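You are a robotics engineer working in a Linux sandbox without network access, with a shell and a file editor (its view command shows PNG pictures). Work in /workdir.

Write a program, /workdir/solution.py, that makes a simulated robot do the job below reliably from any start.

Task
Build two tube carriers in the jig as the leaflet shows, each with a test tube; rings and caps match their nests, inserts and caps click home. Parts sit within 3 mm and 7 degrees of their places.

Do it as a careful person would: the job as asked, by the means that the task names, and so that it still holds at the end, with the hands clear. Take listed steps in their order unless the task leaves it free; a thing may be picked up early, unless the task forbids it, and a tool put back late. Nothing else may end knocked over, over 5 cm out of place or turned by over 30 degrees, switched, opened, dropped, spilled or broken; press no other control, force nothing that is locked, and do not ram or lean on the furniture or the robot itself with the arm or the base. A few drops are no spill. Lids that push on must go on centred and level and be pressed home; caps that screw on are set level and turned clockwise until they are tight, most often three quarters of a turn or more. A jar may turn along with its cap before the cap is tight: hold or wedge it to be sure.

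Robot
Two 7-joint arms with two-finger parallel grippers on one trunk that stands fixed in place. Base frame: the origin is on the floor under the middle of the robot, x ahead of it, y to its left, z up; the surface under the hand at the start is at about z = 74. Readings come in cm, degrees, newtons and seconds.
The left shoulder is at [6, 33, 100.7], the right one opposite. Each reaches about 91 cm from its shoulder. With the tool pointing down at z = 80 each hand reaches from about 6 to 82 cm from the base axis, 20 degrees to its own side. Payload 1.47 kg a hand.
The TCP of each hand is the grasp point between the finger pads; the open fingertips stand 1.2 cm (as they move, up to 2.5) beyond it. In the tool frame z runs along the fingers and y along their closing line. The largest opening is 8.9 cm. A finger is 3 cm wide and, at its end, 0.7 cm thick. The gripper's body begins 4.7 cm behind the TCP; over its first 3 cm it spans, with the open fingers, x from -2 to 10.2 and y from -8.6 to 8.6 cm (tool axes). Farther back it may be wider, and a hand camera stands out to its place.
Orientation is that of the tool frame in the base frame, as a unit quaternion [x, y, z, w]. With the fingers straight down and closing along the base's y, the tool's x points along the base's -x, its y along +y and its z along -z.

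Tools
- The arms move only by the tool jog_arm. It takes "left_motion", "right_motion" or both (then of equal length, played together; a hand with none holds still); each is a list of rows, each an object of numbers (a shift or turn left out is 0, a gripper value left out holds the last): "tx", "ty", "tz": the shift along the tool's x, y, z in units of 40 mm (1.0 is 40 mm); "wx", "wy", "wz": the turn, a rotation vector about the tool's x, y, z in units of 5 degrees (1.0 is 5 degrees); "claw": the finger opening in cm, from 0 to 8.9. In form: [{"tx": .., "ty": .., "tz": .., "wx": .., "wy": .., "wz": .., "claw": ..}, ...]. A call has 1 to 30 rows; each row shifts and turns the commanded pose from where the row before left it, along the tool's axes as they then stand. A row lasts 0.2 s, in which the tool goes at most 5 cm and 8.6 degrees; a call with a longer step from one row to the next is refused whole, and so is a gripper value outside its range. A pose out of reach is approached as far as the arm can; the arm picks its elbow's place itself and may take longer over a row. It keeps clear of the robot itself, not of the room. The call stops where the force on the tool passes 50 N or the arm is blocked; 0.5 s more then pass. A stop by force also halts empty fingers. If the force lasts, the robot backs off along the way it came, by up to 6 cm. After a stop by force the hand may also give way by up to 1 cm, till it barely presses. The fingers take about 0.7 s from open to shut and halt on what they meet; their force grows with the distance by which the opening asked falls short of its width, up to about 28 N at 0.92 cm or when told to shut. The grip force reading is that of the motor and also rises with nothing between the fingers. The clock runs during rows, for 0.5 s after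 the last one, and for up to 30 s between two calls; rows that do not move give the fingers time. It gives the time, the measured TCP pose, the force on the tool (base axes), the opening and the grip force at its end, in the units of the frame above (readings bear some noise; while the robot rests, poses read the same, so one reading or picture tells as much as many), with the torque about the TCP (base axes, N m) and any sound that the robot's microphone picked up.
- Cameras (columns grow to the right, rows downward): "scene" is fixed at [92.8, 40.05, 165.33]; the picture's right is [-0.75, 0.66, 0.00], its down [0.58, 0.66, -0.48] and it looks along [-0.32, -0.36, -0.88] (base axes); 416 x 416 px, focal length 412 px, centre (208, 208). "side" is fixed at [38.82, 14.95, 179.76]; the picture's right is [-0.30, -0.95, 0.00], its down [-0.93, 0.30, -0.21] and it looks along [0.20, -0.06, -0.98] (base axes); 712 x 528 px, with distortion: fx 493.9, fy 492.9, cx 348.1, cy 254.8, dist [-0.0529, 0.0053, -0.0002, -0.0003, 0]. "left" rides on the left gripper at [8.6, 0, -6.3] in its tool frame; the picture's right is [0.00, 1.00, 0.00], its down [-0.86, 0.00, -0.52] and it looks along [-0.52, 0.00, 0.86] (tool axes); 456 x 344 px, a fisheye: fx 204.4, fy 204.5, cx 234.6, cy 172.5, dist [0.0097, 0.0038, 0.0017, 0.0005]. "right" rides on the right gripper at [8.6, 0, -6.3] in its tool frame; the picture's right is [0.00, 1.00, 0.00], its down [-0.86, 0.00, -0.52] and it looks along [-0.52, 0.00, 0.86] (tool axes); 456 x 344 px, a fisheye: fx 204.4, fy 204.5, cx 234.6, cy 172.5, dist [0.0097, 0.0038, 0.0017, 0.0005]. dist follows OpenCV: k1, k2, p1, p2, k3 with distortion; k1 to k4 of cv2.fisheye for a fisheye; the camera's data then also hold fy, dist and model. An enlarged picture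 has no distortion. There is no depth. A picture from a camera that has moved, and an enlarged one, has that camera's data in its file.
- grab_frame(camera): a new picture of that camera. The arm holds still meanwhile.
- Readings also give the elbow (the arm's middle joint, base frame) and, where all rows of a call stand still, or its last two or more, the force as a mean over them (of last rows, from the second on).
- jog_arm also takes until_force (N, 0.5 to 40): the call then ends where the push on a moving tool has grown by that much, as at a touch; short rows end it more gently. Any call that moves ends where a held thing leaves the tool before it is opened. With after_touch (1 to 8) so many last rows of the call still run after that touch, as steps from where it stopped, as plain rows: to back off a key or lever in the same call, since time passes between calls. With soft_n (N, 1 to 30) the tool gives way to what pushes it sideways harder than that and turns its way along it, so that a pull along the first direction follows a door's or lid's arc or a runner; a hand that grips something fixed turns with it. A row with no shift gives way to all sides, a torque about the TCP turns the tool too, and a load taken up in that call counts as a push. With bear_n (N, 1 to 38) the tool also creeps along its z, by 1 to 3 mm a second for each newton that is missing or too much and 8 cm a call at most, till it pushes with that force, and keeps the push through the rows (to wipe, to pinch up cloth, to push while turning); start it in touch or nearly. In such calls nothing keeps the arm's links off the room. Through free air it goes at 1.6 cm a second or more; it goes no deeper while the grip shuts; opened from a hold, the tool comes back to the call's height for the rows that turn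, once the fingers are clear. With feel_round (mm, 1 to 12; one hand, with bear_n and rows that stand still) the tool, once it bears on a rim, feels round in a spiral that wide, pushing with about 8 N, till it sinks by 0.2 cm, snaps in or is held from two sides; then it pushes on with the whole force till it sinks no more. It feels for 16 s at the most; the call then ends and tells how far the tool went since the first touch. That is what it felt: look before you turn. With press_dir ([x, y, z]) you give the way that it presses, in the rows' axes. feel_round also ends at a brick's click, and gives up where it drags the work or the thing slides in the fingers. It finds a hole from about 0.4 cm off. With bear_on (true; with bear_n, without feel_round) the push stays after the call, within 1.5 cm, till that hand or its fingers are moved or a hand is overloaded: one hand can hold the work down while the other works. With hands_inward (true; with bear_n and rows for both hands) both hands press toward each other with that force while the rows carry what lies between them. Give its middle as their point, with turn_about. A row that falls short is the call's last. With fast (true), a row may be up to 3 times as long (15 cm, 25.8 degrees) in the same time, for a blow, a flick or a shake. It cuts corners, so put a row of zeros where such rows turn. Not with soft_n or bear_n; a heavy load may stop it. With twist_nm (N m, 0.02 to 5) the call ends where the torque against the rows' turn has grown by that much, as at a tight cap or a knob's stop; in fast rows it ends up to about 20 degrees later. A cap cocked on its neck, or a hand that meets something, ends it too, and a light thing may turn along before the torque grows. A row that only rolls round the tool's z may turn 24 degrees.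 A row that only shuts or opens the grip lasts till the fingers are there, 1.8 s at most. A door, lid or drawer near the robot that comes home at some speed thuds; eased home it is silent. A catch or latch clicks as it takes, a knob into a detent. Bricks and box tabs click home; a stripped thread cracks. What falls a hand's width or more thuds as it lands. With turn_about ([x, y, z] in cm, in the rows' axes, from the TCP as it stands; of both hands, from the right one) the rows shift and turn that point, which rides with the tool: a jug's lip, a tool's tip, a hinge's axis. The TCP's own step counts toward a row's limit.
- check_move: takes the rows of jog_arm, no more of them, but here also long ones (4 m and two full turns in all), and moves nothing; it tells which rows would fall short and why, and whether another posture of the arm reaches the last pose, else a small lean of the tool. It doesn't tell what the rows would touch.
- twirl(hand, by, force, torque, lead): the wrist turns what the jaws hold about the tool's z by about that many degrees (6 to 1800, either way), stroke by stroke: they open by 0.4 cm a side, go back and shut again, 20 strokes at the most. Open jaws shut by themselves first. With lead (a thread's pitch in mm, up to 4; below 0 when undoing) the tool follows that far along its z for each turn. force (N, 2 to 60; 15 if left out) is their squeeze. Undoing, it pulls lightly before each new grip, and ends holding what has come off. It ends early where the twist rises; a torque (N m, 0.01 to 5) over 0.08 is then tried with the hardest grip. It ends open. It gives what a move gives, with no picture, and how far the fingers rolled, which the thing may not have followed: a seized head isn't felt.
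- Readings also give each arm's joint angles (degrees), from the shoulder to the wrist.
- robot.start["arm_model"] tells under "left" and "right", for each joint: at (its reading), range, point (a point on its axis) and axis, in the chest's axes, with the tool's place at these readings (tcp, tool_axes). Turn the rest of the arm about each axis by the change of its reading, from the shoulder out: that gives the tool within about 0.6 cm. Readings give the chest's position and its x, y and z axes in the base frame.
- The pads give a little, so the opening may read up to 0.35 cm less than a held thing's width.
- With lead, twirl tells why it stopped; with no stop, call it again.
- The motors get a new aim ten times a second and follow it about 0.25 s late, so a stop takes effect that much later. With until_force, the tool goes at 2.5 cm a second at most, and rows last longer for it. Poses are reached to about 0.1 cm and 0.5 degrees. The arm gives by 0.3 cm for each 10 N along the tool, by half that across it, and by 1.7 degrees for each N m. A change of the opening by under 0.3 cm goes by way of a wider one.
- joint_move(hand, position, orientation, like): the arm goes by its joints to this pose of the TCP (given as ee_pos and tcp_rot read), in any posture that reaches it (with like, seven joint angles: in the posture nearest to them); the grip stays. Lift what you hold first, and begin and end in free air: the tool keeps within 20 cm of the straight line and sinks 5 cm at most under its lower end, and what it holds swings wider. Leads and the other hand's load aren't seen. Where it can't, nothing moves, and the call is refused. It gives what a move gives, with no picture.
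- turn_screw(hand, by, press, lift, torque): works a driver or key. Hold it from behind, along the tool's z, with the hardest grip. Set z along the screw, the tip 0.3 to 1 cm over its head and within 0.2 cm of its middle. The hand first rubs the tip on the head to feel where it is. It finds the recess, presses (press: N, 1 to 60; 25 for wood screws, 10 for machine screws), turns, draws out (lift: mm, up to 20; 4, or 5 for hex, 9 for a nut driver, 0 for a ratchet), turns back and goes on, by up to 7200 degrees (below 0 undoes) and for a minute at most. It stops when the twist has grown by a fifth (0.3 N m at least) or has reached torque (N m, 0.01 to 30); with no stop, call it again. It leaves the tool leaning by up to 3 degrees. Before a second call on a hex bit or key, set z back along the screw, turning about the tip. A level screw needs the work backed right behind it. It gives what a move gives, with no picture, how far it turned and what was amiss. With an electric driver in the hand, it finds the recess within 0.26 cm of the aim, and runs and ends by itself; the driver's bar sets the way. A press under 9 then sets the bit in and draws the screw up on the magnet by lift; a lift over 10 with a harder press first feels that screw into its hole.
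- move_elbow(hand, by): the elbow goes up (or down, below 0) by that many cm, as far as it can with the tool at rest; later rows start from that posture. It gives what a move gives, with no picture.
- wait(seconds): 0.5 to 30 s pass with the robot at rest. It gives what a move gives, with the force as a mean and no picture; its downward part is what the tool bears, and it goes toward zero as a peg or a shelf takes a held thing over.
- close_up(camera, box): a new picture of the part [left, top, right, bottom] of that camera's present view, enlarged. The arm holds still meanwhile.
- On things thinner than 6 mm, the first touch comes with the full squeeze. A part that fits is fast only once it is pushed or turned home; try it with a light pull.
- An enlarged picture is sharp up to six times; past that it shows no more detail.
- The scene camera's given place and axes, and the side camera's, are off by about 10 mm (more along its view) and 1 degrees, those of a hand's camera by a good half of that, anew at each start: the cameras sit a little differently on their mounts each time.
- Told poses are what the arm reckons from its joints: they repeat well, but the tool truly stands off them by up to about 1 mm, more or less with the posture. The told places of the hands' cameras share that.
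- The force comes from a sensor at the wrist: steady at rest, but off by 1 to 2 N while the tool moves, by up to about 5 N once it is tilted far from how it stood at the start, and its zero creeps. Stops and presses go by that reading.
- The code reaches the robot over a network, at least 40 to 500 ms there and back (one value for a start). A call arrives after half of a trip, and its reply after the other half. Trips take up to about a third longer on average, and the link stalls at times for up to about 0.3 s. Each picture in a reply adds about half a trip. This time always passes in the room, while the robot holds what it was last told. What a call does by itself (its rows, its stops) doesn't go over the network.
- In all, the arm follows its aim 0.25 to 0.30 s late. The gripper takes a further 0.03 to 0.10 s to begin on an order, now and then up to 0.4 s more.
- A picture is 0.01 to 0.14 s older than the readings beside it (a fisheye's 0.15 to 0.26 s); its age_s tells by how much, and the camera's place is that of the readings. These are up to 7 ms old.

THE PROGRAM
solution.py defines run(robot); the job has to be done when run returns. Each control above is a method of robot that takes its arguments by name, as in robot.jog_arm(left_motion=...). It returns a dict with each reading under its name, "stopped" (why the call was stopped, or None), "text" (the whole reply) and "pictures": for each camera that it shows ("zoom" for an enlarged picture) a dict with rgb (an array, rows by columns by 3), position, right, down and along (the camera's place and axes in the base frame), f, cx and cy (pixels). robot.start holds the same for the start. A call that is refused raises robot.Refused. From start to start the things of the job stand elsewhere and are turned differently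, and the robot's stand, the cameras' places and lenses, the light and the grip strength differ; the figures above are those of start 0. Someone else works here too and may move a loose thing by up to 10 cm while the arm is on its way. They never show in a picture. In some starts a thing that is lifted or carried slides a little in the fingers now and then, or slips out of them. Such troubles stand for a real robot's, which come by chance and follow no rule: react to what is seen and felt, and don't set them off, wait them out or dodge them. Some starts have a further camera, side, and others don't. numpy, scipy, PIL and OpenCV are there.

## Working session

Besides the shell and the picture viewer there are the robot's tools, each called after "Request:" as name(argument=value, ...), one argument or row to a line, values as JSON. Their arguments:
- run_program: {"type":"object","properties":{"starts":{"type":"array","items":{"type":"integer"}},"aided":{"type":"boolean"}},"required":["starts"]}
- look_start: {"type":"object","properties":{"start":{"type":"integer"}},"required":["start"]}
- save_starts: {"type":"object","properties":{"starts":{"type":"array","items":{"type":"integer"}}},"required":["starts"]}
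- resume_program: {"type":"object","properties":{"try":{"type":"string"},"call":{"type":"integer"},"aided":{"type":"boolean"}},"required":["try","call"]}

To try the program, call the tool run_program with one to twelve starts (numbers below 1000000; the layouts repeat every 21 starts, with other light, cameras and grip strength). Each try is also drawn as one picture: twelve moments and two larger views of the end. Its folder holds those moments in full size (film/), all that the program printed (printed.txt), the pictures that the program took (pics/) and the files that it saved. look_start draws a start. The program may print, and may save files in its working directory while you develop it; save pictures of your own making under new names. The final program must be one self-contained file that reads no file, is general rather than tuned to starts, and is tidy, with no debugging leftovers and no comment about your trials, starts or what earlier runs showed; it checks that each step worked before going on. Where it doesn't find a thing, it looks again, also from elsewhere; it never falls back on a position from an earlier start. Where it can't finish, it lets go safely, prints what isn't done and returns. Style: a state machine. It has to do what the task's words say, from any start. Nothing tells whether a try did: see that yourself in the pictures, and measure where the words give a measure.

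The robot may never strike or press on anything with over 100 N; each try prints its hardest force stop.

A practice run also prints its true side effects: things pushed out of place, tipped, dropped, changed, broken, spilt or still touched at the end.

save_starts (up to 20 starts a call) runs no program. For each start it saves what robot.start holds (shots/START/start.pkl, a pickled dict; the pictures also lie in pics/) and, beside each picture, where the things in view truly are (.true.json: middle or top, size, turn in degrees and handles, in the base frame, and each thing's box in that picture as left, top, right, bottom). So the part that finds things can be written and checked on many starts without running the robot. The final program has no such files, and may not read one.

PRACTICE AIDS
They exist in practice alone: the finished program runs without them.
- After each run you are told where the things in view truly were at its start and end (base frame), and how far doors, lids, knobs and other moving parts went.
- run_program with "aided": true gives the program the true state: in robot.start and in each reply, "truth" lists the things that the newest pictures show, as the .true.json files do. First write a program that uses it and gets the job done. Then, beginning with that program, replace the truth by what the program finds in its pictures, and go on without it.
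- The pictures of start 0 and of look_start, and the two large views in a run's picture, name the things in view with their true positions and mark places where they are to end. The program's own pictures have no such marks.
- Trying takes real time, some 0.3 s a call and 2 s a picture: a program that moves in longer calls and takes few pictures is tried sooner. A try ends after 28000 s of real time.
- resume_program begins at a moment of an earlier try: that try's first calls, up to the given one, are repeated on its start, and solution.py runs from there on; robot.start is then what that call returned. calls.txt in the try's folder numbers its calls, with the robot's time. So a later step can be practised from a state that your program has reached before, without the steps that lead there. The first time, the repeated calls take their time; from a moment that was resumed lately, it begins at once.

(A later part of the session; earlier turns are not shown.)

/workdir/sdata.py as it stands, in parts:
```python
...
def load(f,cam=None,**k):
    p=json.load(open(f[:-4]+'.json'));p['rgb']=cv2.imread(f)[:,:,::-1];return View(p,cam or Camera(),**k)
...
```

```bash
cd /workdir && cat src/50_bench.py src/55_search.py
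```

```text
# ---------------------------------------------------------------- the bench

@dataclass(eq=False)
class Part:
    kind: Kind
    colour: str
    solid: Solid

    def __str__(self):
        return f"{self.colour} {self.kind.name}"


@dataclass(eq=False)
class Nest:
    colour: str
    solid: Solid
    parts: dict = field(default_factory=dict)

    def seat(self, kind):
        """Where a part of this kind belongs."""
        return Solid(kind.shape, self.solid.at(kind.seat))

    def guide(self, kind):
        """What a part of this kind fits onto: a part or the nest itself."""
        return self.parts.get(kind.guide, self)

    def shift(self, way):
        for thing in [self, *self.parts.values()]:
            thing.solid = thing.solid.moved(way)


class Chart:
    """The bench from above: for each cell, whether bare table shows there."""

    CELL, CORNER, EXTENT = 0.2, np.array([26.0, -68.0]), np.array([80.0, 136.0])

    def __init__(self, views):
        cells = np.indices((self.EXTENT / self.CELL).astype(int)).transpose(1, 2, 0)
        self.places = np.dstack([self.CORNER + cells * self.CELL, np.full(cells.shape[:2], TABLE + TRAY_FLOOR)])
        nearest = np.full(cells.shape[:2], np.inf)
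        self.bare = np.zeros(cells.shape[:2], bool)
        for view in views:
            pixels, distance = view.project(self.places), np.linalg.norm(self.places - view.eye, axis=2)
            better = ((pixels >= 0) & (pixels <= view.size - 1)).all(2) & (distance < nearest)
            nearest[better], self.bare[better] = distance[better], view.coloured(pixels, "table")[better]
        self.seen = np.isfinite(nearest)

    def limits(self):
        """The lowest and the highest x and y of the table."""
        xs, ys = self.places[self.bare.mean(1) > 0.25, 0, 0], self.places[0, self.bare.mean(0) > 0.25, 1]
        return np.array([xs.min(), ys.min()]), np.array([xs.max(), ys.max()])

    def trays(self):
        """The places where a tray's rectangle has tray inside its border and table outside."""
        covered, bare = (self.seen & ~self.bare).astype(np.float32), self.bare.astype(np.float32)
        span = int((np.hypot(*TRAY_SIZE) / 2 + 1.5) / self.CELL)
        offsets = (np.indices((2 * span + 1,) * 2).transpose(1, 2, 0) - span) * self.CELL
        best, headings = np.zeros(covered.shape, np.float32), np.zeros(covered.shape)
        for heading in np.arange(0, 180, 1.5):
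            outside = (abs(offsets @ frame_about(UP, level(heading))[:2, :2]) - np.array(TRAY_SIZE) / 2).max(2)
            inner, outer = (outside < 0) & (outside > -1.2), (outside >= 0) & (outside < 1.2)
            scores = cv2.filter2D(covered, -1, inner / inner.sum()) + cv2.filter2D(bare, -1, outer / outer.sum()) - 1
            headings[scores > best], best = heading, np.maximum(best, scores)
        trays = []
        while best.max() > 0.6:
            cell = np.unravel_index(best.argmax(), best.shape)
            trays.append(slab(self.places[cell], headings[cell], TRAY_SIZE, TRAY_RIM))
            cv2.circle(best, (int(cell[1]), int(cell[0])), span, 0.0, -1)
        return trays

    def leaflet(self, trays):
        """The leaning leaflet, placed by the straight front edge of the largest thing that is not a tray."""
        low, high = self.limits()
        covered = self.seen & ~self.bare & ((self.places[..., :2] > low + 2) & (self.places[..., :2] < high - 2)).all(2)
        for tray in trays:
            covered &= (abs((self.places - tray.origin) @ tray.axes)[..., :2] > tray.high[:2] + 0.5).any(2)
        covered = cv2.morphologyEx(covered.astype(np.uint8), cv2.MORPH_CLOSE, np.ones((5, 5), np.uint8))
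        covered = cv2.morphologyEx(covered, cv2.MORPH_OPEN, np.ones((27, 27), np.uint8))
        _, labels, stats, _ = cv2.connectedComponentsWithStats(covered)
        if len(stats) < 2 or stats[1:, cv2.CC_STAT_AREA].max() * self.CELL ** 2 < 200:
            return None
        points = self.places[labels == 1 + stats[1:, cv2.CC_STAT_AREA].argmax()] * [1, 1, 0] + TABLE * UP
        headings = np.arange(-30, 30, 0.5)
        shallow = [np.ptp(np.percentile(points @ level(heading), [0.2, 6])) for heading in headings]
        heading = headings[np.argmin(shallow)]
        back, across, lean = level(heading), level(heading - 90), np.radians(LEAFLET_LEAN)
        front = np.percentile(points @ back, 0.5)
        ends = points[points @ back < front + 3.5] @ across
        slope = np.sin(lean) * back + np.cos(lean) * UP
        return Block(front * back + TABLE * UP, np.column_stack([across, slope, np.cross(across, slope)]),
                     np.array([ends.min(), 0, -LEAFLET_DEPTH]), np.array([ends.max(), LEAFLET_LENGTH, 0.2]))


class Bench:
    """Where everything on the bench is believed to be."""

    def __init__(self):
        self.nests, self.loose, self.holders = [], [], []
        self.trays, self.leaflet, self.limits = [], None, None

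    def chart(self, views):
        chart = Chart(views)
        self.limits, self.trays = chart.limits(), chart.trays()
        self.leaflet = chart.leaflet(self.trays)

    @property
    def jig(self):
        one, other = (nest.solid.base for nest in self.nests)
        return slab((one + other) / 2, heading_of(other - one), JIG_SIZE, JIG_TOP)

    def floor(self, point):
        """The height of the surface under the point."""
        if self.nests and self.jig.covers(point, -0.4):
            return TABLE + JIG_TOP
        return TABLE + TRAY_FLOOR * any(tray.covers(point) for tray in self.trays)

    def on_table(self, point, margin=0.0):
        return bool(np.all((point[:2] > self.limits[0] + margin) & (point[:2] < self.limits[1] - margin)))

    def solids(self, *but):
        """The solids on the bench, without those of the given parts and nests."""
        things = self.loose + [thing for nest in self.nests for thing in [nest, *nest.parts.values()]]
        return [thing.solid for thing in things if thing not in but] + self.holders

    def blockers(self, near, *but):
        """What may stand in a camera's way near the point."""
        return [solid for solid in self.solids(*but) if apart(solid.middle, near) < 13]

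    def obstacles(self, *but):
        """Points on everything that a hand must keep clear of."""
        points = [solid.skin() for solid in self.solids(*but)] + [tray.top(0.3, rim=0.7) for tray in self.trays]
        if self.nests:
            points.append(self.jig.top(0.45))
        if self.leaflet:
            face = self.leaflet.top(1.0)
            points += [face, self.leaflet.top(1.0, rim=0) * [1, 1, 0] + (TABLE + 0.3) * UP]
        return np.vstack(points or [np.zeros((1, 3))])


# ---------------------------------------------------------------- finding things

def colour_share(view, solid, colour, blockers=()):
    """The share of the solid's surface in view that has this colour."""
    points = solid.faces(view.eye, 0.25)
    points = points[view.shows(points, blockers)]
    return float(view.coloured(view.project(points), colour).mean()) if len(points) else 0.0


def standing_out(view, solid):
    """The share of the solid's surroundings in the picture whose colour differs from that of its surface."""
    hull = cv2.convexHull(view.project(solid.skin()).astype(np.float32))[:, 0]
    around = np.vstack([np.linspace(a, b, int(np.linalg.norm(b - a)) + 1) for a, b in zip(hull, np.roll(hull, -1, 0))])
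    around += unit(around - hull.mean(0)) * 0.35 / view.pixel_size(solid.middle)
    own = np.median(view.tints(view.project(solid.faces(view.eye, 0.25))), axis=1)
    unlike = abs(np.transpose(view.tints(around)) - own) > [0.06 + 0.4 * abs(own[0] - 0.1), 0.15, 0.08 + 2 * abs(own[0] - 0.22)]
    return float(unlike.any(1).mean())


def locate(view, solid, colour, reach, spread, blockers=(), axes=np.eye(3), depths=(0,)):
    """The best fit of a solid of this colour within `reach` of where it is expected, tried at each depth."""
    best, ray = Fit(solid, 0.0, 0.0, np.eye(3)), unit(solid.middle - view.eye)
    for depth in depths:
        for _, guess in slide(view, solid.moved(depth * ray), reach, blockers, 2):
            fit = refine(view, guess, spread, blockers, axes)
            fit.quality *= min(1.0, colour_share(view, fit.solid, colour, blockers) / 0.7)
            best = max(best, fit, key=lambda f: f.quality)
    return best


def resting_poses(shape, posture):
    """The ways in which a shape rests on a level surface, with its middle over the origin."""
    if posture == "upright":
        return [Solid(shape, np.zeros(3))]
    if posture == "inverted":
        return [Solid(shape, shape.height * UP, -UP)]
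    pitches = np.radians(np.arange(-20, 20.5, 0.5))[:, None]
    radii, heights = shape.profile[:, 0], shape.profile[:, 1] - shape.height / 2
    middles = (radii * np.cos(pitches) - heights * np.sin(pitches)).max(1)
    pitch = pitches[middles.argmin(), 0]
    axes = [np.cos(pitch) * level(heading) + np.sin(pitch) * UP for heading in range(0, 360, 15)]
    return [Solid(shape, middles.min() * UP - axis * shape.height / 2, axis) for axis in axes]


def seeds(view, shape, colour, pitch):
    """Pixels about `pitch` apart that have enough edges of this colour round them for the shape."""
    pixel = view.pixel_size(view.on_level(view.size / 2, TABLE))
    pixels = np.indices(view.size[::-1]).transpose(1, 2, 0)[..., ::-1]
    tinted = cv2.dilate(view.coloured(pixels, colour).astype(np.uint8), np.ones((3, 3), np.uint8)) > 0
    edges = tinted & (np.linalg.norm(view.slopes(1)[0], axis=2) > 0.55)
    window, step = int((2 * shape.radius + pitch) / pixel), max(int(pitch / pixel), 3)
    counts = cv2.boxFilter(edges.astype(np.float32), -1, (window, window), normalize=False)
    grid = np.s_[step // 2::step, step // 2::step]
    return pixels[grid][counts[grid] > 7 * shape.radius / pixel]


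def search(views, bench, shape, colour, posture="upright", floor=None, known=(), depths=(0,)):
    """Fits of the shape in the views, best first. Places that the known solids take up are left out."""
    floor, poses, guesses = floor or bench.floor, resting_poses(shape, posture), []
    for view in views:
        for pixel in seeds(view, shape, colour, 1.6):
            place = view.on_level(pixel, TABLE + poses[0].middle[2])
            place = view.on_level(pixel, floor(place) + poses[0].middle[2])
            hidden = bench.leaflet and bench.leaflet.hides(place[None], view.eye)[0]
            if hidden or not bench.on_table(place) or any(overlap(shape, place, solid, 1.2) for solid in known):
                continue
            matches = [match for pose in poses[:12] for match in slide(view, pose.moved(place - pose.middle), 0.9)]
            score, solid = max(matches, key=lambda match: match[0], default=(0.0, None))
            if score > 0.25 and colour_share(view, solid, colour) > 0.25:
                guesses.append((score, view, solid))
    fits, tried = [], []
    for _, view, solid in sorted(guesses, key=lambda guess: -guess[0]):
        if len(tried) < 30 and all(apart(solid.middle, place) > 0.6 for place in tried):
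            tried.append(solid.middle)
            place = view.on_level(view.project(solid.middle), floor(solid.middle) + poses[0].middle[2])
            fits.append(judge(views, solid.moved(place - solid.middle), colour, known, depths))
    fits = [fit for fit in fits if not any(overlap(shape, fit.solid.middle, solid) for solid in known)]
    return sorted(fits, key=lambda fit: -fit.quality)


def judge(views, solid, colour, known=(), depths=(0,)):
    """The solid's fit to all the views that show it: its mean pose and its mean quality."""
    blockers = [other for other in known if apart(other.middle, solid.middle) < 8]
    spread = [0.3, 0.3, 0.02 + max(depths) / 2, 0, 0, 0 if abs(solid.axis[2]) > 0.9 else 10]
    views = [view for view in views if view.shows(solid.middle[None])[0]]
    fits = [locate(view, solid, colour, 0.5, spread, blockers, depths=depths) for view in views]
    weights = np.array([fit.in_view ** 4 for fit in fits])
    if weights.sum() < 0.1:
        return Fit(solid, 0.0, 0.0, np.eye(3))
    qualities = np.array([fit.quality * (0.4 + 0.6 * standing_out(view, fit.solid)) for view, fit in zip(views, fits)])
    trust = weights * qualities ** 4 + 1e-9
    solid = Solid(solid.shape, trust @ [fit.solid.base for fit in fits] / trust.sum(), unit(trust @ [fit.solid.axis for fit in fits]))
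    return Fit(solid, float(weights @ qualities / (weights.sum() + 0.1)), float(weights.max()), np.eye(3))


def overlap(shape, middle, solid, tolerance=0.3):
    """Whether a shape with this middle would take up the solid's place."""
    along = np.clip((middle - solid.base) @ solid.axis, 0, solid.shape.height)
    return apart(middle, solid.at(along)) < shape.radius + solid.shape.radius - tolerance


def find_nests(views, bench):
    """The best pair of a yellow and a blue nest that lie as far apart as the jig has them."""
    colours = KINDS["cap"].colours
    found = [[fit for view in views
              for fit in search([view], bench, NEST, colour, floor=lambda _: TABLE + JIG_TOP, depths=(-1.5, 0, 1.5))]
             for colour in colours]
    pairs = [pair for pair in itertools.product(*found) if min(fit.quality for fit in pair) > 0.2
             and abs(apart(pair[0].solid.base, pair[1].solid.base) - NEST_GAP) < 2.5]
    best = max(pairs, key=lambda pair: pair[0].quality + pair[1].quality, default=())
    return [Nest(colour, Solid(NEST, np.array([*fit.solid.base[:2], TABLE + JIG_TOP]))) for colour, fit in zip(colours, best)]


def fit_mount(camera, sightings, nests):
    """Solves for the camera's mount and the nests' places from (view, nest, fit) sightings, and gives the misfit."""
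    terms = []
    for view, nest, fit in sightings:
        seen = (fit.solid.middle - view.eye) @ view.axes
        spread = np.linalg.inv(view.axes.T @ fit.information @ view.axes) + 0.025 ** 2 * np.eye(3) + np.outer(seen, seen) * 0.006 ** 2
        terms.append((view, nests.index(nest), seen, np.linalg.cholesky(np.linalg.inv(spread)).T))
    believed = np.array([nest.solid.middle for nest in nests])

    def misfits(values):
        turn, places = Rotation.from_rotvec(values[3:6]).as_matrix(), values[6:].reshape(-1, 3)
        found = [root @ (((places[index] - view.told_eye) @ view.told_axes - values[:3]) @ turn - seen)
                 for view, index, seen, root in terms]
        return np.concatenate([*found, values[:6] / [0.4, 0.4, 0.8, 0.012, 0.012, 0.012],
                               ((places - believed) / [3, 3, 0.02]).ravel()])

    solution = least_squares(misfits, np.concatenate([camera.mount, believed.ravel()]), loss="soft_l1", f_scale=2)
    camera.mount = solution.x[:6]
    for nest, place in zip(nests, solution.x[6:].reshape(-1, 3)):
        nest.shift((place - nest.solid.middle) * [1, 1, 0])
    return float(np.sqrt(np.mean(solution.fun[:3 * len(terms)] ** 2)))
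```

```bash
cd /workdir && cat src/60_plan.py tail.py
```

```text
# ---------------------------------------------------------------- planning

TWISTS = np.arange(-140, 141, 10)
TILTS = (0, -8, 8, -16, 16, -24, 24, -32, 32, -42, -52, -60)
CORNERS = np.array(list(itertools.product((0, 1), repeat=3)))


def boxes_for(closed, opening, held=None):
    """The hand's boxes, with the fingers swept from one opening to the other, and a box round what it holds."""
    boxes = np.concatenate([hand_boxes(opening), finger_boxes(closed)[[0, 4]]])
    if held is not None:
        boxes = np.concatenate([boxes, [[held.skin().min(0), held.skin().max(0)]]])
    return boxes


def box_corners(pose, boxes):
    return pose.point + boxes[:, CORNERS, np.arange(3)].reshape(-1, 3) @ pose.axes.T


def lowest(pose, boxes):
    return box_corners(pose, boxes)[:, 2].min()


def clearance(pose, boxes, obstacles, limits=None):
    """The least distance, up to 3 cm, from the boxes to the obstacles and to the walls round the table."""
    corners = box_corners(pose, boxes)
    points = obstacles[((obstacles > corners.min(0) - 3) & (obstacles < corners.max(0) + 3)).all(1)]
    points = ((points - pose.point) @ pose.axes)[:, None]
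    gaps = np.maximum(np.maximum(boxes[:, 0] - points, points - boxes[:, 1]), 0)
    gap = np.sqrt((gaps ** 2).sum(2).min(initial=9.0))
    if limits is None:
        return gap
    return min(gap, (limits[1] - corners[:, :2]).min(), corners[:, 1].min() - limits[0][1])


def crowding(gap):
    """The cost of passing something this closely."""
    return np.inf if gap < 0.12 else 6 * max(1 - gap, 0) ** 2 + 0.3 * max(2 - gap, 0)


def path(hand, bench, goal, boxes, headroom, but=()):
    """Poses up, across and down to the goal, crossing as low as the obstacles and the headroom allow."""
    start, obstacles = hand.pose, bench.obstacles(*but)
    for height in np.arange(min(start.point[2], goal.point[2]), TABLE + 36, 1.0):
        up, over = (pose.moved(max(height - pose.point[2], 0) * UP) for pose in (start, goal))
        across = hand.route(up, over)
        steps = (pose for a, b in zip([up, *across], across) for pose in [a, *straight(a, b, 2.0)])
        if all(lowest(pose, boxes) > TABLE + headroom and clearance(pose, boxes, obstacles) > 1.2 for pose in steps):
            break
    rise = straight(start, up, 3.0) + [up] if up.point[2] > start.point[2] else []
    sink = [over] + straight(over, goal, 3.0) if over.point[2] > goal.point[2] else []
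    return rise + across + sink


def viewpoint(hand, bench, target, twist, tilt, distance):
    """A pose, clear above everything, whose camera looks at the target about as asked."""
    eye, axes = hand.lens_mount
    boxes, obstacles = hand_boxes(8.9), bench.obstacles()
    for farther, lean in sorted(itertools.product(range(0, 16, 2), range(0, 48, 8)), key=lambda c: 3 * c[0] + c[1]):
        pose = Pose(target, hand.bearing(target) + 180 + twist * (1 - lean / 60), max(tilt - lean, -50))
        pose = pose.moved(-pose.axes @ (eye + (distance + farther) * axes[:, 2]))
        if hand.reaches(pose) and lowest(pose, boxes) > TABLE + 9.3 and clearance(pose, boxes, obstacles, bench.limits) > 2:
            return pose
    return None


def grip_pose(point, depth, heading, tilt, width, aside):
    """The pose whose pads reach `depth` below the point, with the point amid the pads' stretch at its height."""
    pose, slope = Pose(point, heading, tilt), np.tan(np.radians(max(abs(tilt), 0.01)))
    way = 1 if tilt >= 0 else -1
    ahead = (min(depth / slope, 2 * PAD * np.cos(np.radians(tilt))) - min(depth * slope, 3)) / 2
    corner = point - depth * UP - (way * ahead + aside) * level(heading)
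    return Pose(corner - pose.axes @ [way * PAD, 0, tip_depth(width)], heading, tilt)


def grasps(hand, bench, part):
    """(cost, pose, width) for the ways in which the hand might take the part, not yet checked for room."""
    kind, solid = part.kind, part.solid
    floor, lying = bench.floor(solid.middle), abs(solid.axis[2]) < 0.7
    if solid.axis[2] > 0.7:
        point, depth, width = solid.at(kind.grip), kind.depth, kind.width
    elif lying:
        point, width = solid.at(kind.side_grip), 2 * kind.shape.radius
        depth = min(point[2] - floor - 0.12, 1.0)
    else:
        point, width = solid.at(min(kind.shape.height / 2, 0.6)), kind.shape.width_at(min(kind.shape.height / 2, 0.6))
        depth = min(point[2] - floor - 0.12, 0.6)
    headings = heading_of(solid.axis) + np.array([0, 180]) if lying else hand.bearing(point) + 180 + TWISTS
    for heading, tilt in itertools.product(headings, TILTS):
        for aside in (0, -0.7, 0.7) if tilt == 0 else (0,):
            pose = grip_pose(point, depth, heading, tilt, width, aside)
            if hand.reaches(pose):
                yield abs(tilt) / 10 + (hand.twist(pose) / 110) ** 2 + abs(aside), pose, width


def upright_tilt(kind, held):
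    """The tool's tilt at which the held part stands upright."""
    tilt = np.degrees(np.arctan2(-held.axis[0], -held.axis[2]))
    return wrap(tilt + 180) if kind.symmetric and abs(tilt + 15) > 90 else tilt


def put_pose(held, place, heading, tilt):
    """The pose that has the held solid's middle over the place and its lowest point at the place's height."""
    solid = out_of_tool(held, np.zeros(3), tool_axes(heading, tilt))
    return Pose(place - [*solid.middle[:2], solid.skin()[:, 2].min()], heading, tilt)


def best_put(hand, bench, part, held, width, place, tilt, nest=None, avoid=()):
    """(cost, pose) for the best way to put the held part at the place with this tilt."""
    best = np.inf, None
    if not -64 < tilt < 36:
        return best
    stack = [nest, *nest.parts.values()] if nest else []
    others, boxes = bench.obstacles(part, *stack), boxes_for(width, width + RELEASE)
    under = np.vstack([thing.solid.skin() for thing in stack] or [np.zeros((1, 3))])
    first = put_pose(held, place, 0, tilt)
    if lowest(first, boxes) < bench.floor(place) + 0.08 or clearance(first, boxes, under) < 0.03:
        return best
    for twist in sorted(TWISTS, key=abs):
        pose = put_pose(held, place, hand.bearing(place) + 180 + twist, tilt)
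        cost = (twist / 110) ** 2 + sum(2.0 for heading in avoid if abs(wrap(pose.heading - heading)) < 40)
        if cost < best[0] and hand.reaches(pose) and hand.reaches(pose.moved(5 * UP)):
            eye = pose.point + pose.axes @ hand.lens_mount[0] + 2 * UP
            sight = circle(2.0, 1.0, 1.0) + place
            cost += crowding(clearance(pose, boxes, others, bench.limits) - 0.3)
            cost += 4 * sum(solid.hides(sight, eye).mean() for solid in bench.blockers(place, part, *stack))
            best = min(best, (cost, pose), key=lambda option: option[0])
    return best


def free_place(hands, bench, part):
    """A bare spot on the table, near the part, that both hands reach and that leaves room for a hand."""
    obstacles = bench.obstacles(part)[::5]
    places = [np.array([x, y, TABLE]) for x in range(38, 62, 2) for y in range(-24, 25, 2)]
    places = [place for place in places if bench.floor(place) == TABLE]

    def cost(place):
        room = np.hypot(*(obstacles - place)[:, :2].T).min()
        far = max(apart(place, hand.shoulder) for hand in hands)
        return 10 * max(9 - room, 0) + 3 * max(far - 64, 0) + 0.1 * apart(place, part.solid.middle)

    return min(places, key=cost)


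@dataclass
class Plan:
    """One trip of a part: to its nest, or to a spot on the table from where it can be taken in a better way."""

    cost: float
    hand: Hand
    part: Part
    grasp: Pose
    width: float
    opening: float
    place: np.ndarray
    put: Pose
    to_nest: bool


def plan_trip(hands, bench, part, nest, tried=()):
    """The cheapest trip for the part, or None. Grasps like the `tried` poses cost more."""
    obstacles, spot, seat = bench.obstacles(part), free_place(hands, bench, part), nest.seat(part.kind).base
    options = [(cost + sum(1.5 for old in tried if abs(wrap(pose.heading - old.heading)) < 35), hand, pose, width)
               for hand in hands for cost, pose, width in grasps(hand, bench, part)]
    best, puts = None, {}
    for cost, hand, pose, width in sorted(options, key=lambda option: option[0]):
        if best and cost >= best.cost:
            break
        room, opening = min((crowding(clearance(pose, boxes_for(width, width + spare), obstacles, bench.limits)) + extra,
                             width + spare) for spare, extra in ((1.5, 0), (0.8, 0.7)))
        if lowest(pose, hand_boxes(width)) < bench.floor(part.solid.middle) + 0.05 or cost + room >= (best.cost if best else np.inf):
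            continue
        held = into_tool(part.solid, pose.point, pose.axes)
        tilt = upright_tilt(part.kind, held)
        for extra, place, turn in ((0, seat, 0), (8, spot, 0), (20, spot, 90), (20, spot, -90)):
            key = (hand.side, round(tilt), turn, extra, round(held.middle[0], 1))
            if key not in puts and not (best and cost + room + extra >= best.cost):
                puts[key] = best_put(hand, bench, part, held, width, place, wrap(tilt + turn), None if extra else nest)
            more, put = puts.get(key, (np.inf, None))
            gain = not extra or apart(part.solid.middle, spot) > 6 or abs(pose.tilt - wrap(tilt + turn)) > 45
            if gain and cost + room + extra + more < (best.cost if best else np.inf):
                best = Plan(cost + room + extra + more, hand, part, pose, width, opening, place, put, not extra)
    return best




# ---- dev logging
import pickle, time, re
_LOG=open('log.txt','w');_B=[None];_N=[0];_FITS=[]
def _log(*a): _LOG.write(' '.join(str(x) for x in a)+'\n');_LOG.flush()
def _r(v,n=2): return str(np.round(np.asarray(v,float),n).tolist()).replace(' ','')
def _wrap_state(name):
    f=getattr(Builder,name)
    def g(self):
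        _B[0]=self;_FITS.clear();t0=time.process_time();r=f(self);x=''
        if name=='choose' and r is State.INSPECT:
            p=self.plan;x=f'{p.part} {self.nest.colour} {p.hand.side} cost {p.cost:.1f} at {_r(p.part.solid.base,1)} ax {_r(p.part.solid.axis,1)} tw {p.hand.twist(p.grasp):.0f} tilt {p.grasp.tilt} op {p.opening-p.width:.1f} put tw {p.hand.twist(p.put):.0f} tilt {p.put.tilt:.0f} nest {p.to_nest}'
        if name=='calibrate': x=' '.join(_r(h.camera.mount[:3])+_r(np.degrees(h.camera.mount[3:])) for h in self.hands)+' '.join(_r(n.solid.base) for n in self.bench.nests)
        if name=='search': x=f'missing {dict(self.missing())} holders {len(self.bench.holders)}'
        if name in('inspect','align','check') and _FITS:
            x=' | '.join(f'q{f_.quality:.2f} v{f_.in_view:.1f} d{_r((f_.solid.base-s.base)@frame_about(UP,level(self.hand.pose.heading)))} a{angle_between(f_.solid.axis,s.axis):.1f}' for v,s,f_ in _FITS[:4])
            v=_FITS[0][0];im=((v.rgb[:,:,::-1]/255.)**.8*255).astype(np.uint8).copy()
            for v_,s,f_ in _FITS[:4]:
                if v_ is v:
                    for q in v.project(outline(v,f_.solid,(),6)[0]): cv2.circle(im,tuple(int(c) for c in np.round(q*16)),12,(0,255,0),-1,cv2.LINE_AA,4)
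            _N[0]+=1;cv2.imwrite(f'o{_N[0]:03d}_{name}_{self.kind.name[:4]}.jpg',im);x=f'o{_N[0]:03d} '+x
        _log(f'{name.upper()}>{r.name} t{self.link.readings["t"]:.0f} cpu{time.process_time()-t0:.0f}',x,self.trouble or '')
        return r
    setattr(Builder,name,g)
for _s in State:
    if _s is not State.DONE:_wrap_state(_s.name.lower())
_depth=[0]
def _wrap_fit(name):
    f=globals()[name]
    def g(view,solid,*a,**k):
        _depth[0]+=1
        try:r=f(view,solid,*a,**k)
        finally:_depth[0]-=1
        if not _depth[0]:_FITS.append((view,solid,r))
        return r
    globals()[name]=g
def _wrap_quiet(name):
    f=globals()[name]
    def g(*a,**k):
        _depth[0]+=1
        try:r=f(*a,**k)
        finally:_depth[0]-=1
        if not _depth[0] and _B[0].calibrated and len(_B[0].attempts):_log('   search',a[4] if len(a)>4 else '',[(round(x.quality,2),_r(x.solid.middle,1),_r(x.solid.axis,1)) for x in r[:3]])
        return r
    globals()[name]=g
_wrap_fit('locate');_wrap_fit('refine');_wrap_quiet('search')
_play=Link.play
def _p(self,motions,**lim):
    ok=_play(self,motions,**lim);r=self.readings;b=_B[0]
    extra={k:v for k,v in r.items() if k not in('pictures','text','t','stopped') and not k.startswith(('left','right','chest'))}
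    if lim or not ok or extra or (len(motions)==1 and 'claw' in list(motions.values())[0][0] and len(list(motions.values())[0])==1):
        h=b.hand;x=''
        if b.held is not None and b.plan.to_nest:
            x='rel '+_r((b.in_hand().base-b.nest.seat(b.kind).base)@frame_about(UP,level(h.pose.heading)))
        elif b.plan: x='err '+_r(h.point-b.plan.grasp.point)
        _log('    ',{k:v for k,v in lim.items() if k!='press_dir'},x,'F',_r(h.force@frame_about(UP,level(h.pose.heading)),1),'w',h.opening,str(r['stopped'] or '')[:150],extra or '')
    if 'feel_round' in lim: _log('     text',[l for l in r['text'].split('\n') if not re.match('left|right|chest|t:',l)])
    return ok
Link.play=_p
```

```bash
cd /workdir && cat src/70_builder.py
```

```text
# ---------------------------------------------------------------- the job

SURE, LIKELY, POSSIBLE = 0.56, 0.45, 0.28         # qualities of fits
SEARCH_ORDER = ("insert", "marker ring", "cap", "body", "foot", "ballast ring", "tube")
# Survey stops: the cameras' x, the left one's y, the right one's y, and the stretch of x that they picture.
TILES = ((38, 42, -14, 30, 64), (58, 42, -14, 59, 94), (58, 14, -42, 59, 94), (38, 14, -42, 30, 64))
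# Views of the jig that calibrate a camera: the wrist's twist, the tool's tilt and the distance.
CALIBRATION_VIEWS = ((0, -20, 28), (-75, 0, 21), (0, -31, 20), (75, 0, 21))
HOVER = 4.0


class State(Enum):
    SURVEY = auto()       # picture the whole bench
    CALIBRATE = auto()    # measure the hand cameras' mounts against the nests
    SEARCH = auto()       # find the parts that are not accounted for
    CHOOSE = auto()       # pick the next step of the leaflet and plan its trip
    INSPECT = auto()      # look at the part from just above
    GRASP = auto()
    CARRY = auto()
    ALIGN = auto()        # measure the held part against what it fits onto
    SEAT = auto()
    SET_DOWN = auto()     # put the part on the table, to take it in a better way
    CHECK = auto()        # see that the released part sits in its place
    LOOK_ROUND = auto()   # picture the place where a part went missing
    FINISH = auto()
    DONE = auto()


class Builder:
    """The state machine. Each state is the method of its name, which returns the next state."""

    def __init__(self, robot):
        self.link, self.bench = Link(robot), Bench()
        self.hands = [Hand(self.link, "left"), Hand(self.link, "right")]
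        self.hand = self.hands[0]
        self.views, self.calibrated, self.surveys = [], False, 0
        self.kind = self.nest = self.part = self.plan = self.held = self.lost_at = None
        self.attempts, self.tried, self.misses, self.trouble = Counter(), [], [], None

    def run(self):
        state = State.SURVEY
        while state is not State.DONE:
            try:
                state = getattr(self, state.name.lower())()
            except self.link.robot.Refused as refusal:
                state = State.DONE if state is State.FINISH else self.give_up(f"the robot refused a call: {refusal}")

    def give_up(self, trouble):
        self.trouble = trouble
        return State.FINISH

    # ------------------------------------------------------------ moving about

    def travel(self, goal, opening=None):
        """Takes the working hand to the goal: high over everything when it is empty, low when it holds a part."""
        hand = self.hand
        boxes = boxes_for(hand.opening, max(hand.opening, opening or 0), self.held)
        near = apart(hand.point, goal.point) < 5
        headroom = 1.8 if self.held or near else 9.0
        return hand.play(hand.rows(path(hand, self.bench, goal, boxes, headroom), opening))

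    def park(self):
        spot = np.array([30.0, 43.0 * self.hand.sign, TABLE + 26])
        if np.linalg.norm(self.hand.point - spot) > 8:
            self.travel(Pose(spot, self.hand.bearing(spot) + 180, -10))

    def work_with(self, hand):
        """Makes this the working hand, with the other one out of its way."""
        self.hand = self.hands[hand is self.hands[0]]
        self.park()
        self.hand = hand

    def look_at(self, place, radius, twist=0, tilt=-12, distance=21):
        """A picture round the place from above, or None if no hand gets there."""
        for hand in [self.hand] if self.held else sorted(self.hands, key=lambda h: apart(h.shoulder, place) - 8 * (h is self.hand)):
            pose = viewpoint(hand, self.bench, place, twist, tilt, distance)
            if pose:
                self.work_with(hand)
                self.travel(pose, None if self.held else 8.9)
                return hand.look(np.vstack([circle(radius, 0, 1.0) + place, place + 5 * UP]))
        return None

    def look_close(self, *solids, margin=0.9):
        points = np.vstack([solid.skin() for solid in solids])
        return self.hand.look(np.vstack([points + margin * way for way in (*np.eye(3)[:2], *-np.eye(3)[:2])]))

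    # ------------------------------------------------------------ finding things

    def survey(self):
        if self.surveys >= 4:
            return self.give_up("the jig was not found" if not self.bench.nests else "a part was not found")
        offset = np.array([0, (0, 4, -4, 2)[self.surveys], self.surveys])
        self.surveys += 1
        if self.calibrated:
            self.park()
        self.views = []
        for x, *ys, near, far in TILES:
            goals = [Pose(np.array([x - 4.1, y, TABLE + 27]) + offset, 180, -31) for y in ys]
            self.link.play({hand.side: hand.rows(hand.route(hand.pose, goal), 8.9) for hand, goal in zip(self.hands, goals)})
            for hand, goal in zip(self.hands, goals):
                corners = itertools.product(np.linspace(near, far, 3), goal.point[1] + np.array([-18, 0, 18]), [TABLE])
                self.views.append(hand.look(list(corners)))
        if self.calibrated:
            return State.SEARCH
        for hand in self.hands:
            pixels = [view.rgb.reshape(-1, 3) for view in self.views if view.camera is hand.camera]
            hand.camera.table_colour = np.median(np.vstack(pixels), axis=0)
        self.bench.nests = []
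        self.bench.chart(self.views)
        self.bench.nests = find_nests(self.views, self.bench)
        return State.CALIBRATE if self.bench.nests else State.SURVEY

    def calibrate(self):
        nests = self.bench.nests
        for hand in self.hands:
            self.work_with(hand)
            sightings = []
            for twist, tilt, distance in CALIBRATION_VIEWS:
                pose = viewpoint(hand, self.bench, self.bench.jig.origin + JIG_TOP * UP, twist, tilt, distance)
                if pose and self.travel(pose):
                    reach, depths = (1.2, (-0.4, 0, 0.4)) if sightings else (3.0, np.arange(-2.4, 2.5, 0.6))
                    view = self.look_close(*(nest.solid for nest in nests), margin=reach)
                    fits = [locate(view, nest.solid, nest.colour, reach, [0.5, 0.5, 0.8, 1, 1, 0], depths=depths) for nest in nests]
                    sightings += [(view, nest, fit) for nest, fit in zip(nests, fits) if fit.quality > SURE]
                    misfit = fit_mount(hand.camera, sightings, nests)
            if len(sightings) < 5 or misfit > 2.5:
                return State.SURVEY
        for view in self.views:
            view.correct(view.camera.mount)
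        self.bench.chart(self.views)
        self.calibrated, self.surveys = True, 1
        return State.SEARCH

    def missing(self):
        """The kinds and colours of the parts that are not accounted for."""
        parts = self.bench.loose + [part for nest in self.bench.nests for part in nest.parts.values()]
        wanted = Counter((name, KINDS[name].colour_for(nest.colour)) for name in SEARCH_ORDER for nest in self.bench.nests)
        return wanted - Counter((part.kind.name, part.colour) for part in parts)

    def search(self):
        bench, doubts = self.bench, []
        for name, colour in self.missing():
            if name == "ballast ring" and not bench.holders:
                self.find_holders()
            for fit in search(self.views, bench, KINDS[name].shape, colour, known=bench.solids()):
                if fit.quality > SURE:
                    self.adopt(name, colour, fit.solid)
                elif fit.quality > POSSIBLE:
                    doubts.append((fit, name, colour))
        self.resolve(doubts)
        self.resolve([(fit, name, colour) for name, colour in self.missing() for posture in KINDS[name].postures[1:]
                      for fit in search(self.views, bench, KINDS[name].shape, colour, posture, known=bench.solids())
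                      if fit.quality > POSSIBLE])
        return State.SURVEY if self.missing() and self.surveys < 2 else State.CHOOSE

    def find_holders(self):
        for fit in search(self.views, self.bench, HOLDER, "black", known=self.bench.solids()):
            if fit.quality > 0.35 and not any(overlap(HOLDER, fit.solid.middle, solid) for solid in self.bench.holders):
                self.bench.holders.append(fit.solid)

    def adopt(self, name, colour, solid):
        if self.missing()[name, colour] and not any(overlap(solid.shape, solid.middle, other) for other in self.bench.solids()):
            self.bench.loose.append(Part(KINDS[name], colour, solid))

    def resolve(self, doubts):
        """Takes a closer look at the best doubtful fits, as long as such parts are missing."""
        looks = Counter()
        for fit, name, colour in sorted(doubts, key=lambda doubt: -doubt[0].quality):
            taken = any(overlap(fit.solid.shape, fit.solid.middle, solid) for solid in self.bench.solids())
            if self.missing()[name, colour] and looks[name, colour] < 3 and not taken:
                looks[name, colour] += 1
                view = self.look_at(fit.solid.middle, 4.5, twist=40 * (-1) ** self.surveys)
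                solid = view and self.identify(view, KINDS[name], colour)
                if solid:
                    self.adopt(name, colour, solid)

    def identify(self, view, kind, colour, *but):
        """The part of this kind that a close picture shows in any posture, or None."""
        fits = []
        for posture in kind.postures:
            if not fits or fits[0].quality < SURE:
                fits += search([view], self.bench, kind.shape, colour, posture, known=self.bench.solids(*but))
                fits.sort(key=lambda fit: -fit.quality)
        return fits[0].solid if fits and fits[0].quality > LIKELY else None

    def lose(self, place):
        """Gives up the belief about where the part is."""
        if self.part in self.bench.loose:
            self.bench.loose.remove(self.part)
        self.held, self.lost_at, self.surveys = None, np.array([*place[:2], TABLE]), 0
        return State.LOOK_ROUND

    def look_round(self):
        views = [self.look_at(self.lost_at, 15, twist, -28, 29) for twist in (0, 70)]
        self.views = [view for view in views if view]
        return State.SEARCH

    # ------------------------------------------------------------ fetching a part

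    def steps_left(self):
        return [(kind, nest) for kind in KINDS.values() for nest in self.bench.nests if kind.name not in nest.parts]

    def choose(self):
        steps = self.steps_left()
        if not steps:
            return State.FINISH
        if steps[0] != (self.kind, self.nest):
            (self.kind, self.nest), self.tried = steps[0], []
        self.attempts[self.kind.name, self.nest.colour] += 1
        if self.attempts[self.kind.name, self.nest.colour] > 14:
            return self.give_up(f"the {self.kind.name} could not be put in")
        parts = [part for part in self.bench.loose if part.kind is self.kind and part.colour == self.kind.colour_for(self.nest.colour)]
        if not parts:
            return State.SURVEY
        plans = [plan for part in parts if (plan := plan_trip(self.hands, self.bench, part, self.nest, self.tried))]
        if not plans:
            return self.give_up(f"no hand can take the {parts[0]}")
        self.plan = min(plans, key=lambda plan: plan.cost)
        self.part = self.plan.part
        return State.INSPECT

    def inspect(self):
        plan, part, expected = self.plan, self.part, self.part.solid
        self.work_with(plan.hand)
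        if not self.travel(plan.grasp.moved(HOVER * UP), plan.opening):
            return State.CHOOSE
        view = self.look_close(expected, margin=1.3)
        turn = 0 if abs(expected.axis[2]) > 0.9 else 8
        fit = locate(view, expected, part.colour, 1.1, [0.3, 0.3, 0.02, 0, 0, turn], self.bench.blockers(expected.middle, part))
        solid = fit.solid if fit.quality > SURE else self.identify(view, part.kind, part.colour, part)
        if solid is None:
            return self.lose(expected.middle)
        part.solid = solid
        if apart(solid.middle, expected.middle) > 0.8 or angle_between(solid.axis, expected.axis) > 4:
            return State.CHOOSE
        plan.grasp = plan.grasp.moved((solid.middle - expected.middle) * [1, 1, 0])
        return State.GRASP

    def grasp(self):
        hand, plan = self.hand, self.plan
        way = plan.grasp.point - hand.point
        hand.shift(way + 2.6 * UP)
        hand.shift(plan.grasp.point - hand.point, step=0.5, until_force=6)
        if hand.point[2] < plan.grasp.point[2] + 0.25:
            hand.grip(0)
            if -0.45 < hand.opening - plan.width < 0.3:
                held = into_tool(self.part.solid, hand.point, hand.axes)
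                self.held = held.moved(held.middle * [0, -1, 0])
                self.bench.loose.remove(self.part)
                self.misses = []
                return State.CARRY
            hand.grip(plan.opening)
        self.tried.append(plan.grasp)
        hand.shift(HOVER * UP)
        return State.CHOOSE

    def holding(self):
        return self.hand.opening > self.plan.width - 0.6

    def carry(self):
        lift = self.kind.entry + 1.3 if self.plan.to_nest else 1.5
        goal = put_pose(self.held, self.plan.place, self.plan.put.heading, self.plan.put.tilt).moved(lift * UP)
        for _ in range(3):
            arrived = self.travel(goal)
            if not self.holding():
                return self.lose(self.hand.point)
            if arrived:
                return State.ALIGN if self.plan.to_nest else State.SET_DOWN
        return self.give_up(f"the way with the {self.part} is blocked")

    def set_down(self):
        hand, solid = self.hand, self.in_hand()
        hand.shift((self.plan.place[2] - solid.skin()[:, 2].min() - 0.6) * UP, step=0.2, until_force=3)
        self.part.solid = self.in_hand()
        self.part.solid = self.part.solid.moved((self.plan.place[2] - self.part.solid.skin()[:, 2].min()) * UP)
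        self.let_go()
        self.bench.loose.append(self.part)
        return State.CHOOSE

    def in_hand(self):
        return out_of_tool(self.held, self.hand.point, self.hand.axes)

    def let_go(self):
        self.hand.grip(self.plan.width + RELEASE)
        self.held = None
        self.hand.shift(HOVER * UP)

    # ------------------------------------------------------------ putting it in

    def align(self):
        hand, kind, expected = self.hand, self.kind, self.in_hand()
        guide = self.nest.guide(kind)
        view = self.look_close(expected, guide.solid)
        held = refine(view, expected, [0.1, 0.04, 0.03, 0.5, 2, 0.5], axes=hand.axes, widths=(5, 3.5, 2.5, 1.6, 1.2, 1.0))
        self.held = into_tool(held.solid, hand.point, hand.axes)
        blockers = [held.solid] + self.bench.blockers(guide.solid.middle, guide)
        lean = 1.5 if kind.guide == "tube" else 0.2
        target = locate(view, guide.solid, guide.colour, 0.7, [0.2, 0.2, 0.02, lean, lean, 0], blockers)
        self.aim = target.solid.at((self.nest.seat(kind).base[2] + kind.entry - target.solid.base[2]))
        return State.SEAT

    def seat(self):
        hand, kind = self.hand, self.kind
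        seat = self.nest.seat(kind).base
        hand.shift(self.aim + 0.35 * UP - self.in_hand().base)
        hand.shift((self.aim - self.in_hand().base) * [1, 1, 0] - 0.1 * UP)
        hand.shift((seat[2] - 0.5 - self.in_hand().base[2]) * UP, step=0.2, until_force=7)
        if self.in_hand().base[2] - seat[2] > 0.6 * kind.entry:
            hand.play([{}] * 3, bear_n=10, feel_round=3, press_dir=[float(v) for v in -UP @ hand.axes])
            hand.shift((seat[2] - 0.5 - self.in_hand().base[2]) * UP, step=0.2, until_force=5)
        if kind.clicks:
            hand.shift(-1.6 * UP, step=0.1, until_force=25)
        self.part.solid = self.nest.seat(kind)
        self.let_go()
        return State.CHECK

    def check(self):
        seat = self.part.solid
        view = self.look_close(seat)
        fit = locate(view, seat, self.part.colour, 0.6, [0.2, 0.2, 0.3, 2, 2, 0], self.bench.blockers(seat.middle))
        self.nest.parts[self.kind.name] = self.part
        return State.CHOOSE

    def finish(self):
        for hand in self.hands:
            self.hand = hand
            self.park()
        return State.DONE


def run(robot):
    Builder(robot).run()
```

```bash
cd /workdir && cat e7.py | head -60; ls runs; cat runs/011*/printed.txt | cut -c1-400 | head -40; python3 - <<'E'
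import pickle,numpy as np
s=pickle.load(open('shots/0/start.pkl','rb'))
np.set_printoptions(precision=3,suppress=True)
for side in('left','right'):
    m=s['arm_model'][side]
    for k,v in m.items(): print(side,k,np.array(v).tolist())
print(s['text'][:1500] if 'text' in s else s.keys())
E
```

```text
def run(robot):
    link=Link(robot)
    link.readings=robot.wait(seconds=.5)
    import pickle
    st=pickle.load(open('/workdir/shots/8/start.pkl','rb')) if 0 else None
    print({k:v for k,v in link.readings.items() if k.startswith('left')}, list(robot.start))
    h=Hand.__new__(Hand);h.link,h.side,h.sign=link,'left',1
    h.shoulder=np.array([6,33,100.72]);h.span,h.wrist_back,h.wrist_aside,h.roll_sign=64.878,24.6746,7.593,ROLL
    g=Pose(np.array([48.4,31.9,80.65]),180,0)
    P=path(h,Bench(),g,hand_boxes(4),9)
    print([(p.point.round(1).tolist(),round(p.heading),round(h.slack(p),1)) for p in P[:6]],len(P))
    R=h.rows(P,4)
    print(robot.check_move(left_motion=R)['text'][:500])
    h.play(R);print(link.readings['text'][:700])
002_start0
003_start0
004_start0
005_start0
006_start9
007_start11
008_start111
008_start134
008_start160
008_start183
008_start204
008_start22
008_start228
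008_start44
008_start67
008_start89
009_start24
009_start26
009_start28
009_start29
009_start31
009_start33
009_start36
009_start37
010_start3
010_start8
011_start8
{'left_ee_pos': [67.31, 2.05, 83.08], 'left_tcp_rot': [0.973, -0.229, 0.002, -0.001], 'left_contact_force': [-0.2, 0.1, 0.0], 'left_mean force': [0.02, 0.02, -0.03], 'left_torque': [-0.01, -0.02, 0.0], 'left_width': 2.2, 'left_gripper_force': 0.0, 'left_joint angles': [175.4, -81.2, -92.6, 56.3, -81.5, 92.6, 25.2], 'left_elbow': [35.3, 30.12, 104.9]} ['stopped', 'text', 't', 'left_ee_pos', 'left_t
[([67.3, 2.0, 84.2], -206, np.float64(3.3)), ([67.3, 2.0, 85.6], -206, np.float64(3.1)), ([67.3, 2.0, 85.6], -206, np.float64(3.1)), ([66.4, 3.5, 85.6], 155, np.float64(4.6)), ([64.3, 6.9, 85.6], 158, np.float64(7.9)), ([62.2, 10.2, 85.6], 161, np.float64(11.0))] 17
left hand would fall short: row 1 (row 1: joint 1 at its end (1 is at the shoulder); short by 0.6 cm and 0.0 degrees; another posture of the arm reaches the last pose)
t: 236.4
left_ee_pos: [67.38, 2.11, 83.76]
left_tcp_rot: [0.973, -0.23, 0.003, -0.001]
left_contact_force: [0.1, -0.4, -0.1]
left_torque: [0.06, 0.02, -0.01]
left_width: 2.2
left_gripper_force: 0.0
left_joint angles: [175.7, -80.7, -92.4, 55.7, -81.2, 93.1, 24.9]
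left_elbow: [35.29, 30.02, 105.19]
left hand out of reach, approached as far as the arm can: row 1 (row 1: joint 1 at its end (1 is at the shoulder); short by 0.6 cm and 0.0 degrees)
right_ee_pos: [29.88, -42.85, 99.93]
right_tcp_rot: [0.976, -0.198, 0.085, 0.016]
right_contact_force: [0.1, 0.2, 0.1]
right_torque: [-0.01, 0.03, -0.01]
right_width: 2.17
right_gripper_force: 0.2
right_joint angles: [-41.4, -56.8, 13.9, 155.5, 14.1, 71
left at [37.9, -20.75, -15.44, 122.21, -5.59, 77.78, -155.19]
left range [[-175.0, 175.0], [-116.0, 118.0], [-175.0, 175.0], [-3.0, 181.0], [-175.0, 175.0], [-95.0, 178.0], [-175.0, 175.0]]
left point [[6.0, 33.0, 0.0], [6.0, 33.0, 0.0], [-2.19, 39.38, 27.4], [2.4, 37.57, 29.19], [34.63, 23.65, 29.56], [34.63, 23.65, 29.56], [41.57, 20.48, 19.88]]
left axis [[0.0, 0.0, -1.0], [0.6143, 0.789, 0.0], [0.2796, -0.2177, -0.9351], [0.3958, 0.9135, -0.0943], [-0.8892, 0.4068, 0.2094], [0.4163, 0.9092, 0.001], [-0.0025, 0.0, 1.0]]
left slides [False, False, False, False, False, False, False]
left tcp [41.61, 20.48, 4.9]
left tool_axes [[-1.0, -0.0037, -0.0025], [-0.0037, 1.0, 0.0], [0.0025, 0.0, -1.0]]
right at [82.35, -24.96, -49.36, 120.13, -19.13, 77.44, -139.97]
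right range [[-175.0, 175.0], [-116.0, 118.0], [-175.0, 175.0], [-3.0, 181.0], [-175.0, 175.0], [-95.0, 178.0], [-175.0, 175.0]]
right point [[6.0, -33.0, 0.0], [6.0, -33.0, 0.0], [4.35, -45.25, 26.56], [8.71, -42.71, 28.01], [37.14, -22.1, 27.71], [37.14, -22.1, 27.71], [42.96, -17.2, 18.01]]
right axis [[0.0, 0.0, 1.0], [-0.9911, 0.1331, 0.0], [-0.0562, -0.4182, 0.9066], [-0.5539, 0.7686, 0.3202], [0.7467, 0.6287, -0.2173], [-0.644, 0.765, 0.0004], [-0.0001, 0.0004, -1.0]]
right slides [False, False, False, False, False, False, False]
right tcp [42.95, -17.2, 3.03]
right tool_axes [[-1.0, -0.001, 0.0001], [-0.001, 1.0, 0.0004], [-0.0001, 0.0004, -1.0]]
t: 0.0
left_ee_pos: [41.6, 20.5, 105.59]
left_tcp_rot: [-0.002, 1.0, 0.0, 0.001]
left_contact_force: [0.0, 0.0, 0.0]
left_torque: [0.0, 0.0, 0.0]
left_width: 8.89
left_gripper_force: 0.2
left_joint angles: [37.9, -20.8, -15.4, 122.2, -5.6, 77.8, -155.2]
left_elbow: [2.4, 37.59, 129.89]
right_ee_pos: [42.97, -17.17, 103.74]
right_tcp_rot: [-0.001, 1.0, 0.0, 0.0]
right_contact_force: [0.0, 0.0, 0.0]
right_torque: [0.0, 0.0, 0.0]
right_width: 8.89
right_gripper_force: 0.1
right_joint angles: [82.3, -25.0, -49.4, 120.1, -19.1, 77.4, -140.0]
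right_elbow: [8.7, -42.69, 128.7]
chest position: [0.0, -0.01, 100.7]
chest axes: [[1.0, 0.0004, 0.0], [-0.0004, 1.0, 0.0], [0.0, 0.0, 1.0]]
```

```bash
cd /workdir && ls runs/010_start8 | head -30; sed -n 1,12p runs/010_start8/calls.txt | cut -c1-300; wc -l runs/010_start8/calls.txt; ls runs/010_start8/pics | head; cat runs/010_start8/pics/$(ls runs/010_start8/pics | grep json | sed -n 10p) | cut -c1-800
```

```text
calls.txt
film
film.png
log.txt
o001_inspect_foot.jpg
o002_inspect_foot.jpg
o003_inspect_foot.jpg
o004_inspect_foot.jpg
o005_align_foot.jpg
o006_check_foot.jpg
o007_inspect_foot.jpg
o008_align_foot.jpg
o009_check_foot.jpg
o010_inspect_ball.jpg
o011_inspect_ball.jpg
o012_align_ball.jpg
o013_check_ball.jpg
o014_inspect_ball.jpg
o015_align_ball.jpg
o016_check_ball.jpg
o017_inspect_body.jpg
o018_inspect_body.jpg
o019_align_body.jpg
o020_check_body.jpg
o021_inspect_body.jpg
o022_inspect_body.jpg
pics
printed.txt
solution.py
1 5.7 s jog_arm
2 5.8 s close_up
3 6.1 s close_up
4 8.8 s jog_arm
5 9.0 s close_up
6 9.3 s close_up
7 12.4 s jog_arm
8 12.6 s close_up
9 12.9 s close_up
10 15.8 s jog_arm
11 16.0 s close_up
12 16.3 s close_up
145 runs/010_start8/calls.txt
000_left.json
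000_left.png
000_right.json
000_right.png
000_scene.json
000_scene.png
000_side.json
000_side.png
003_zoom.json
003_zoom.png
{"position": [58.02, -42.01, 110.93], "right": [0.0022, -1.0, -0.0011], "down": [-1.0, -0.0022, 0.0028], "along": [-0.0028, 0.0011, -1.0], "f": 361.8, "cx": 229.6, "cy": 431.7, "age_s": 0.225}
```

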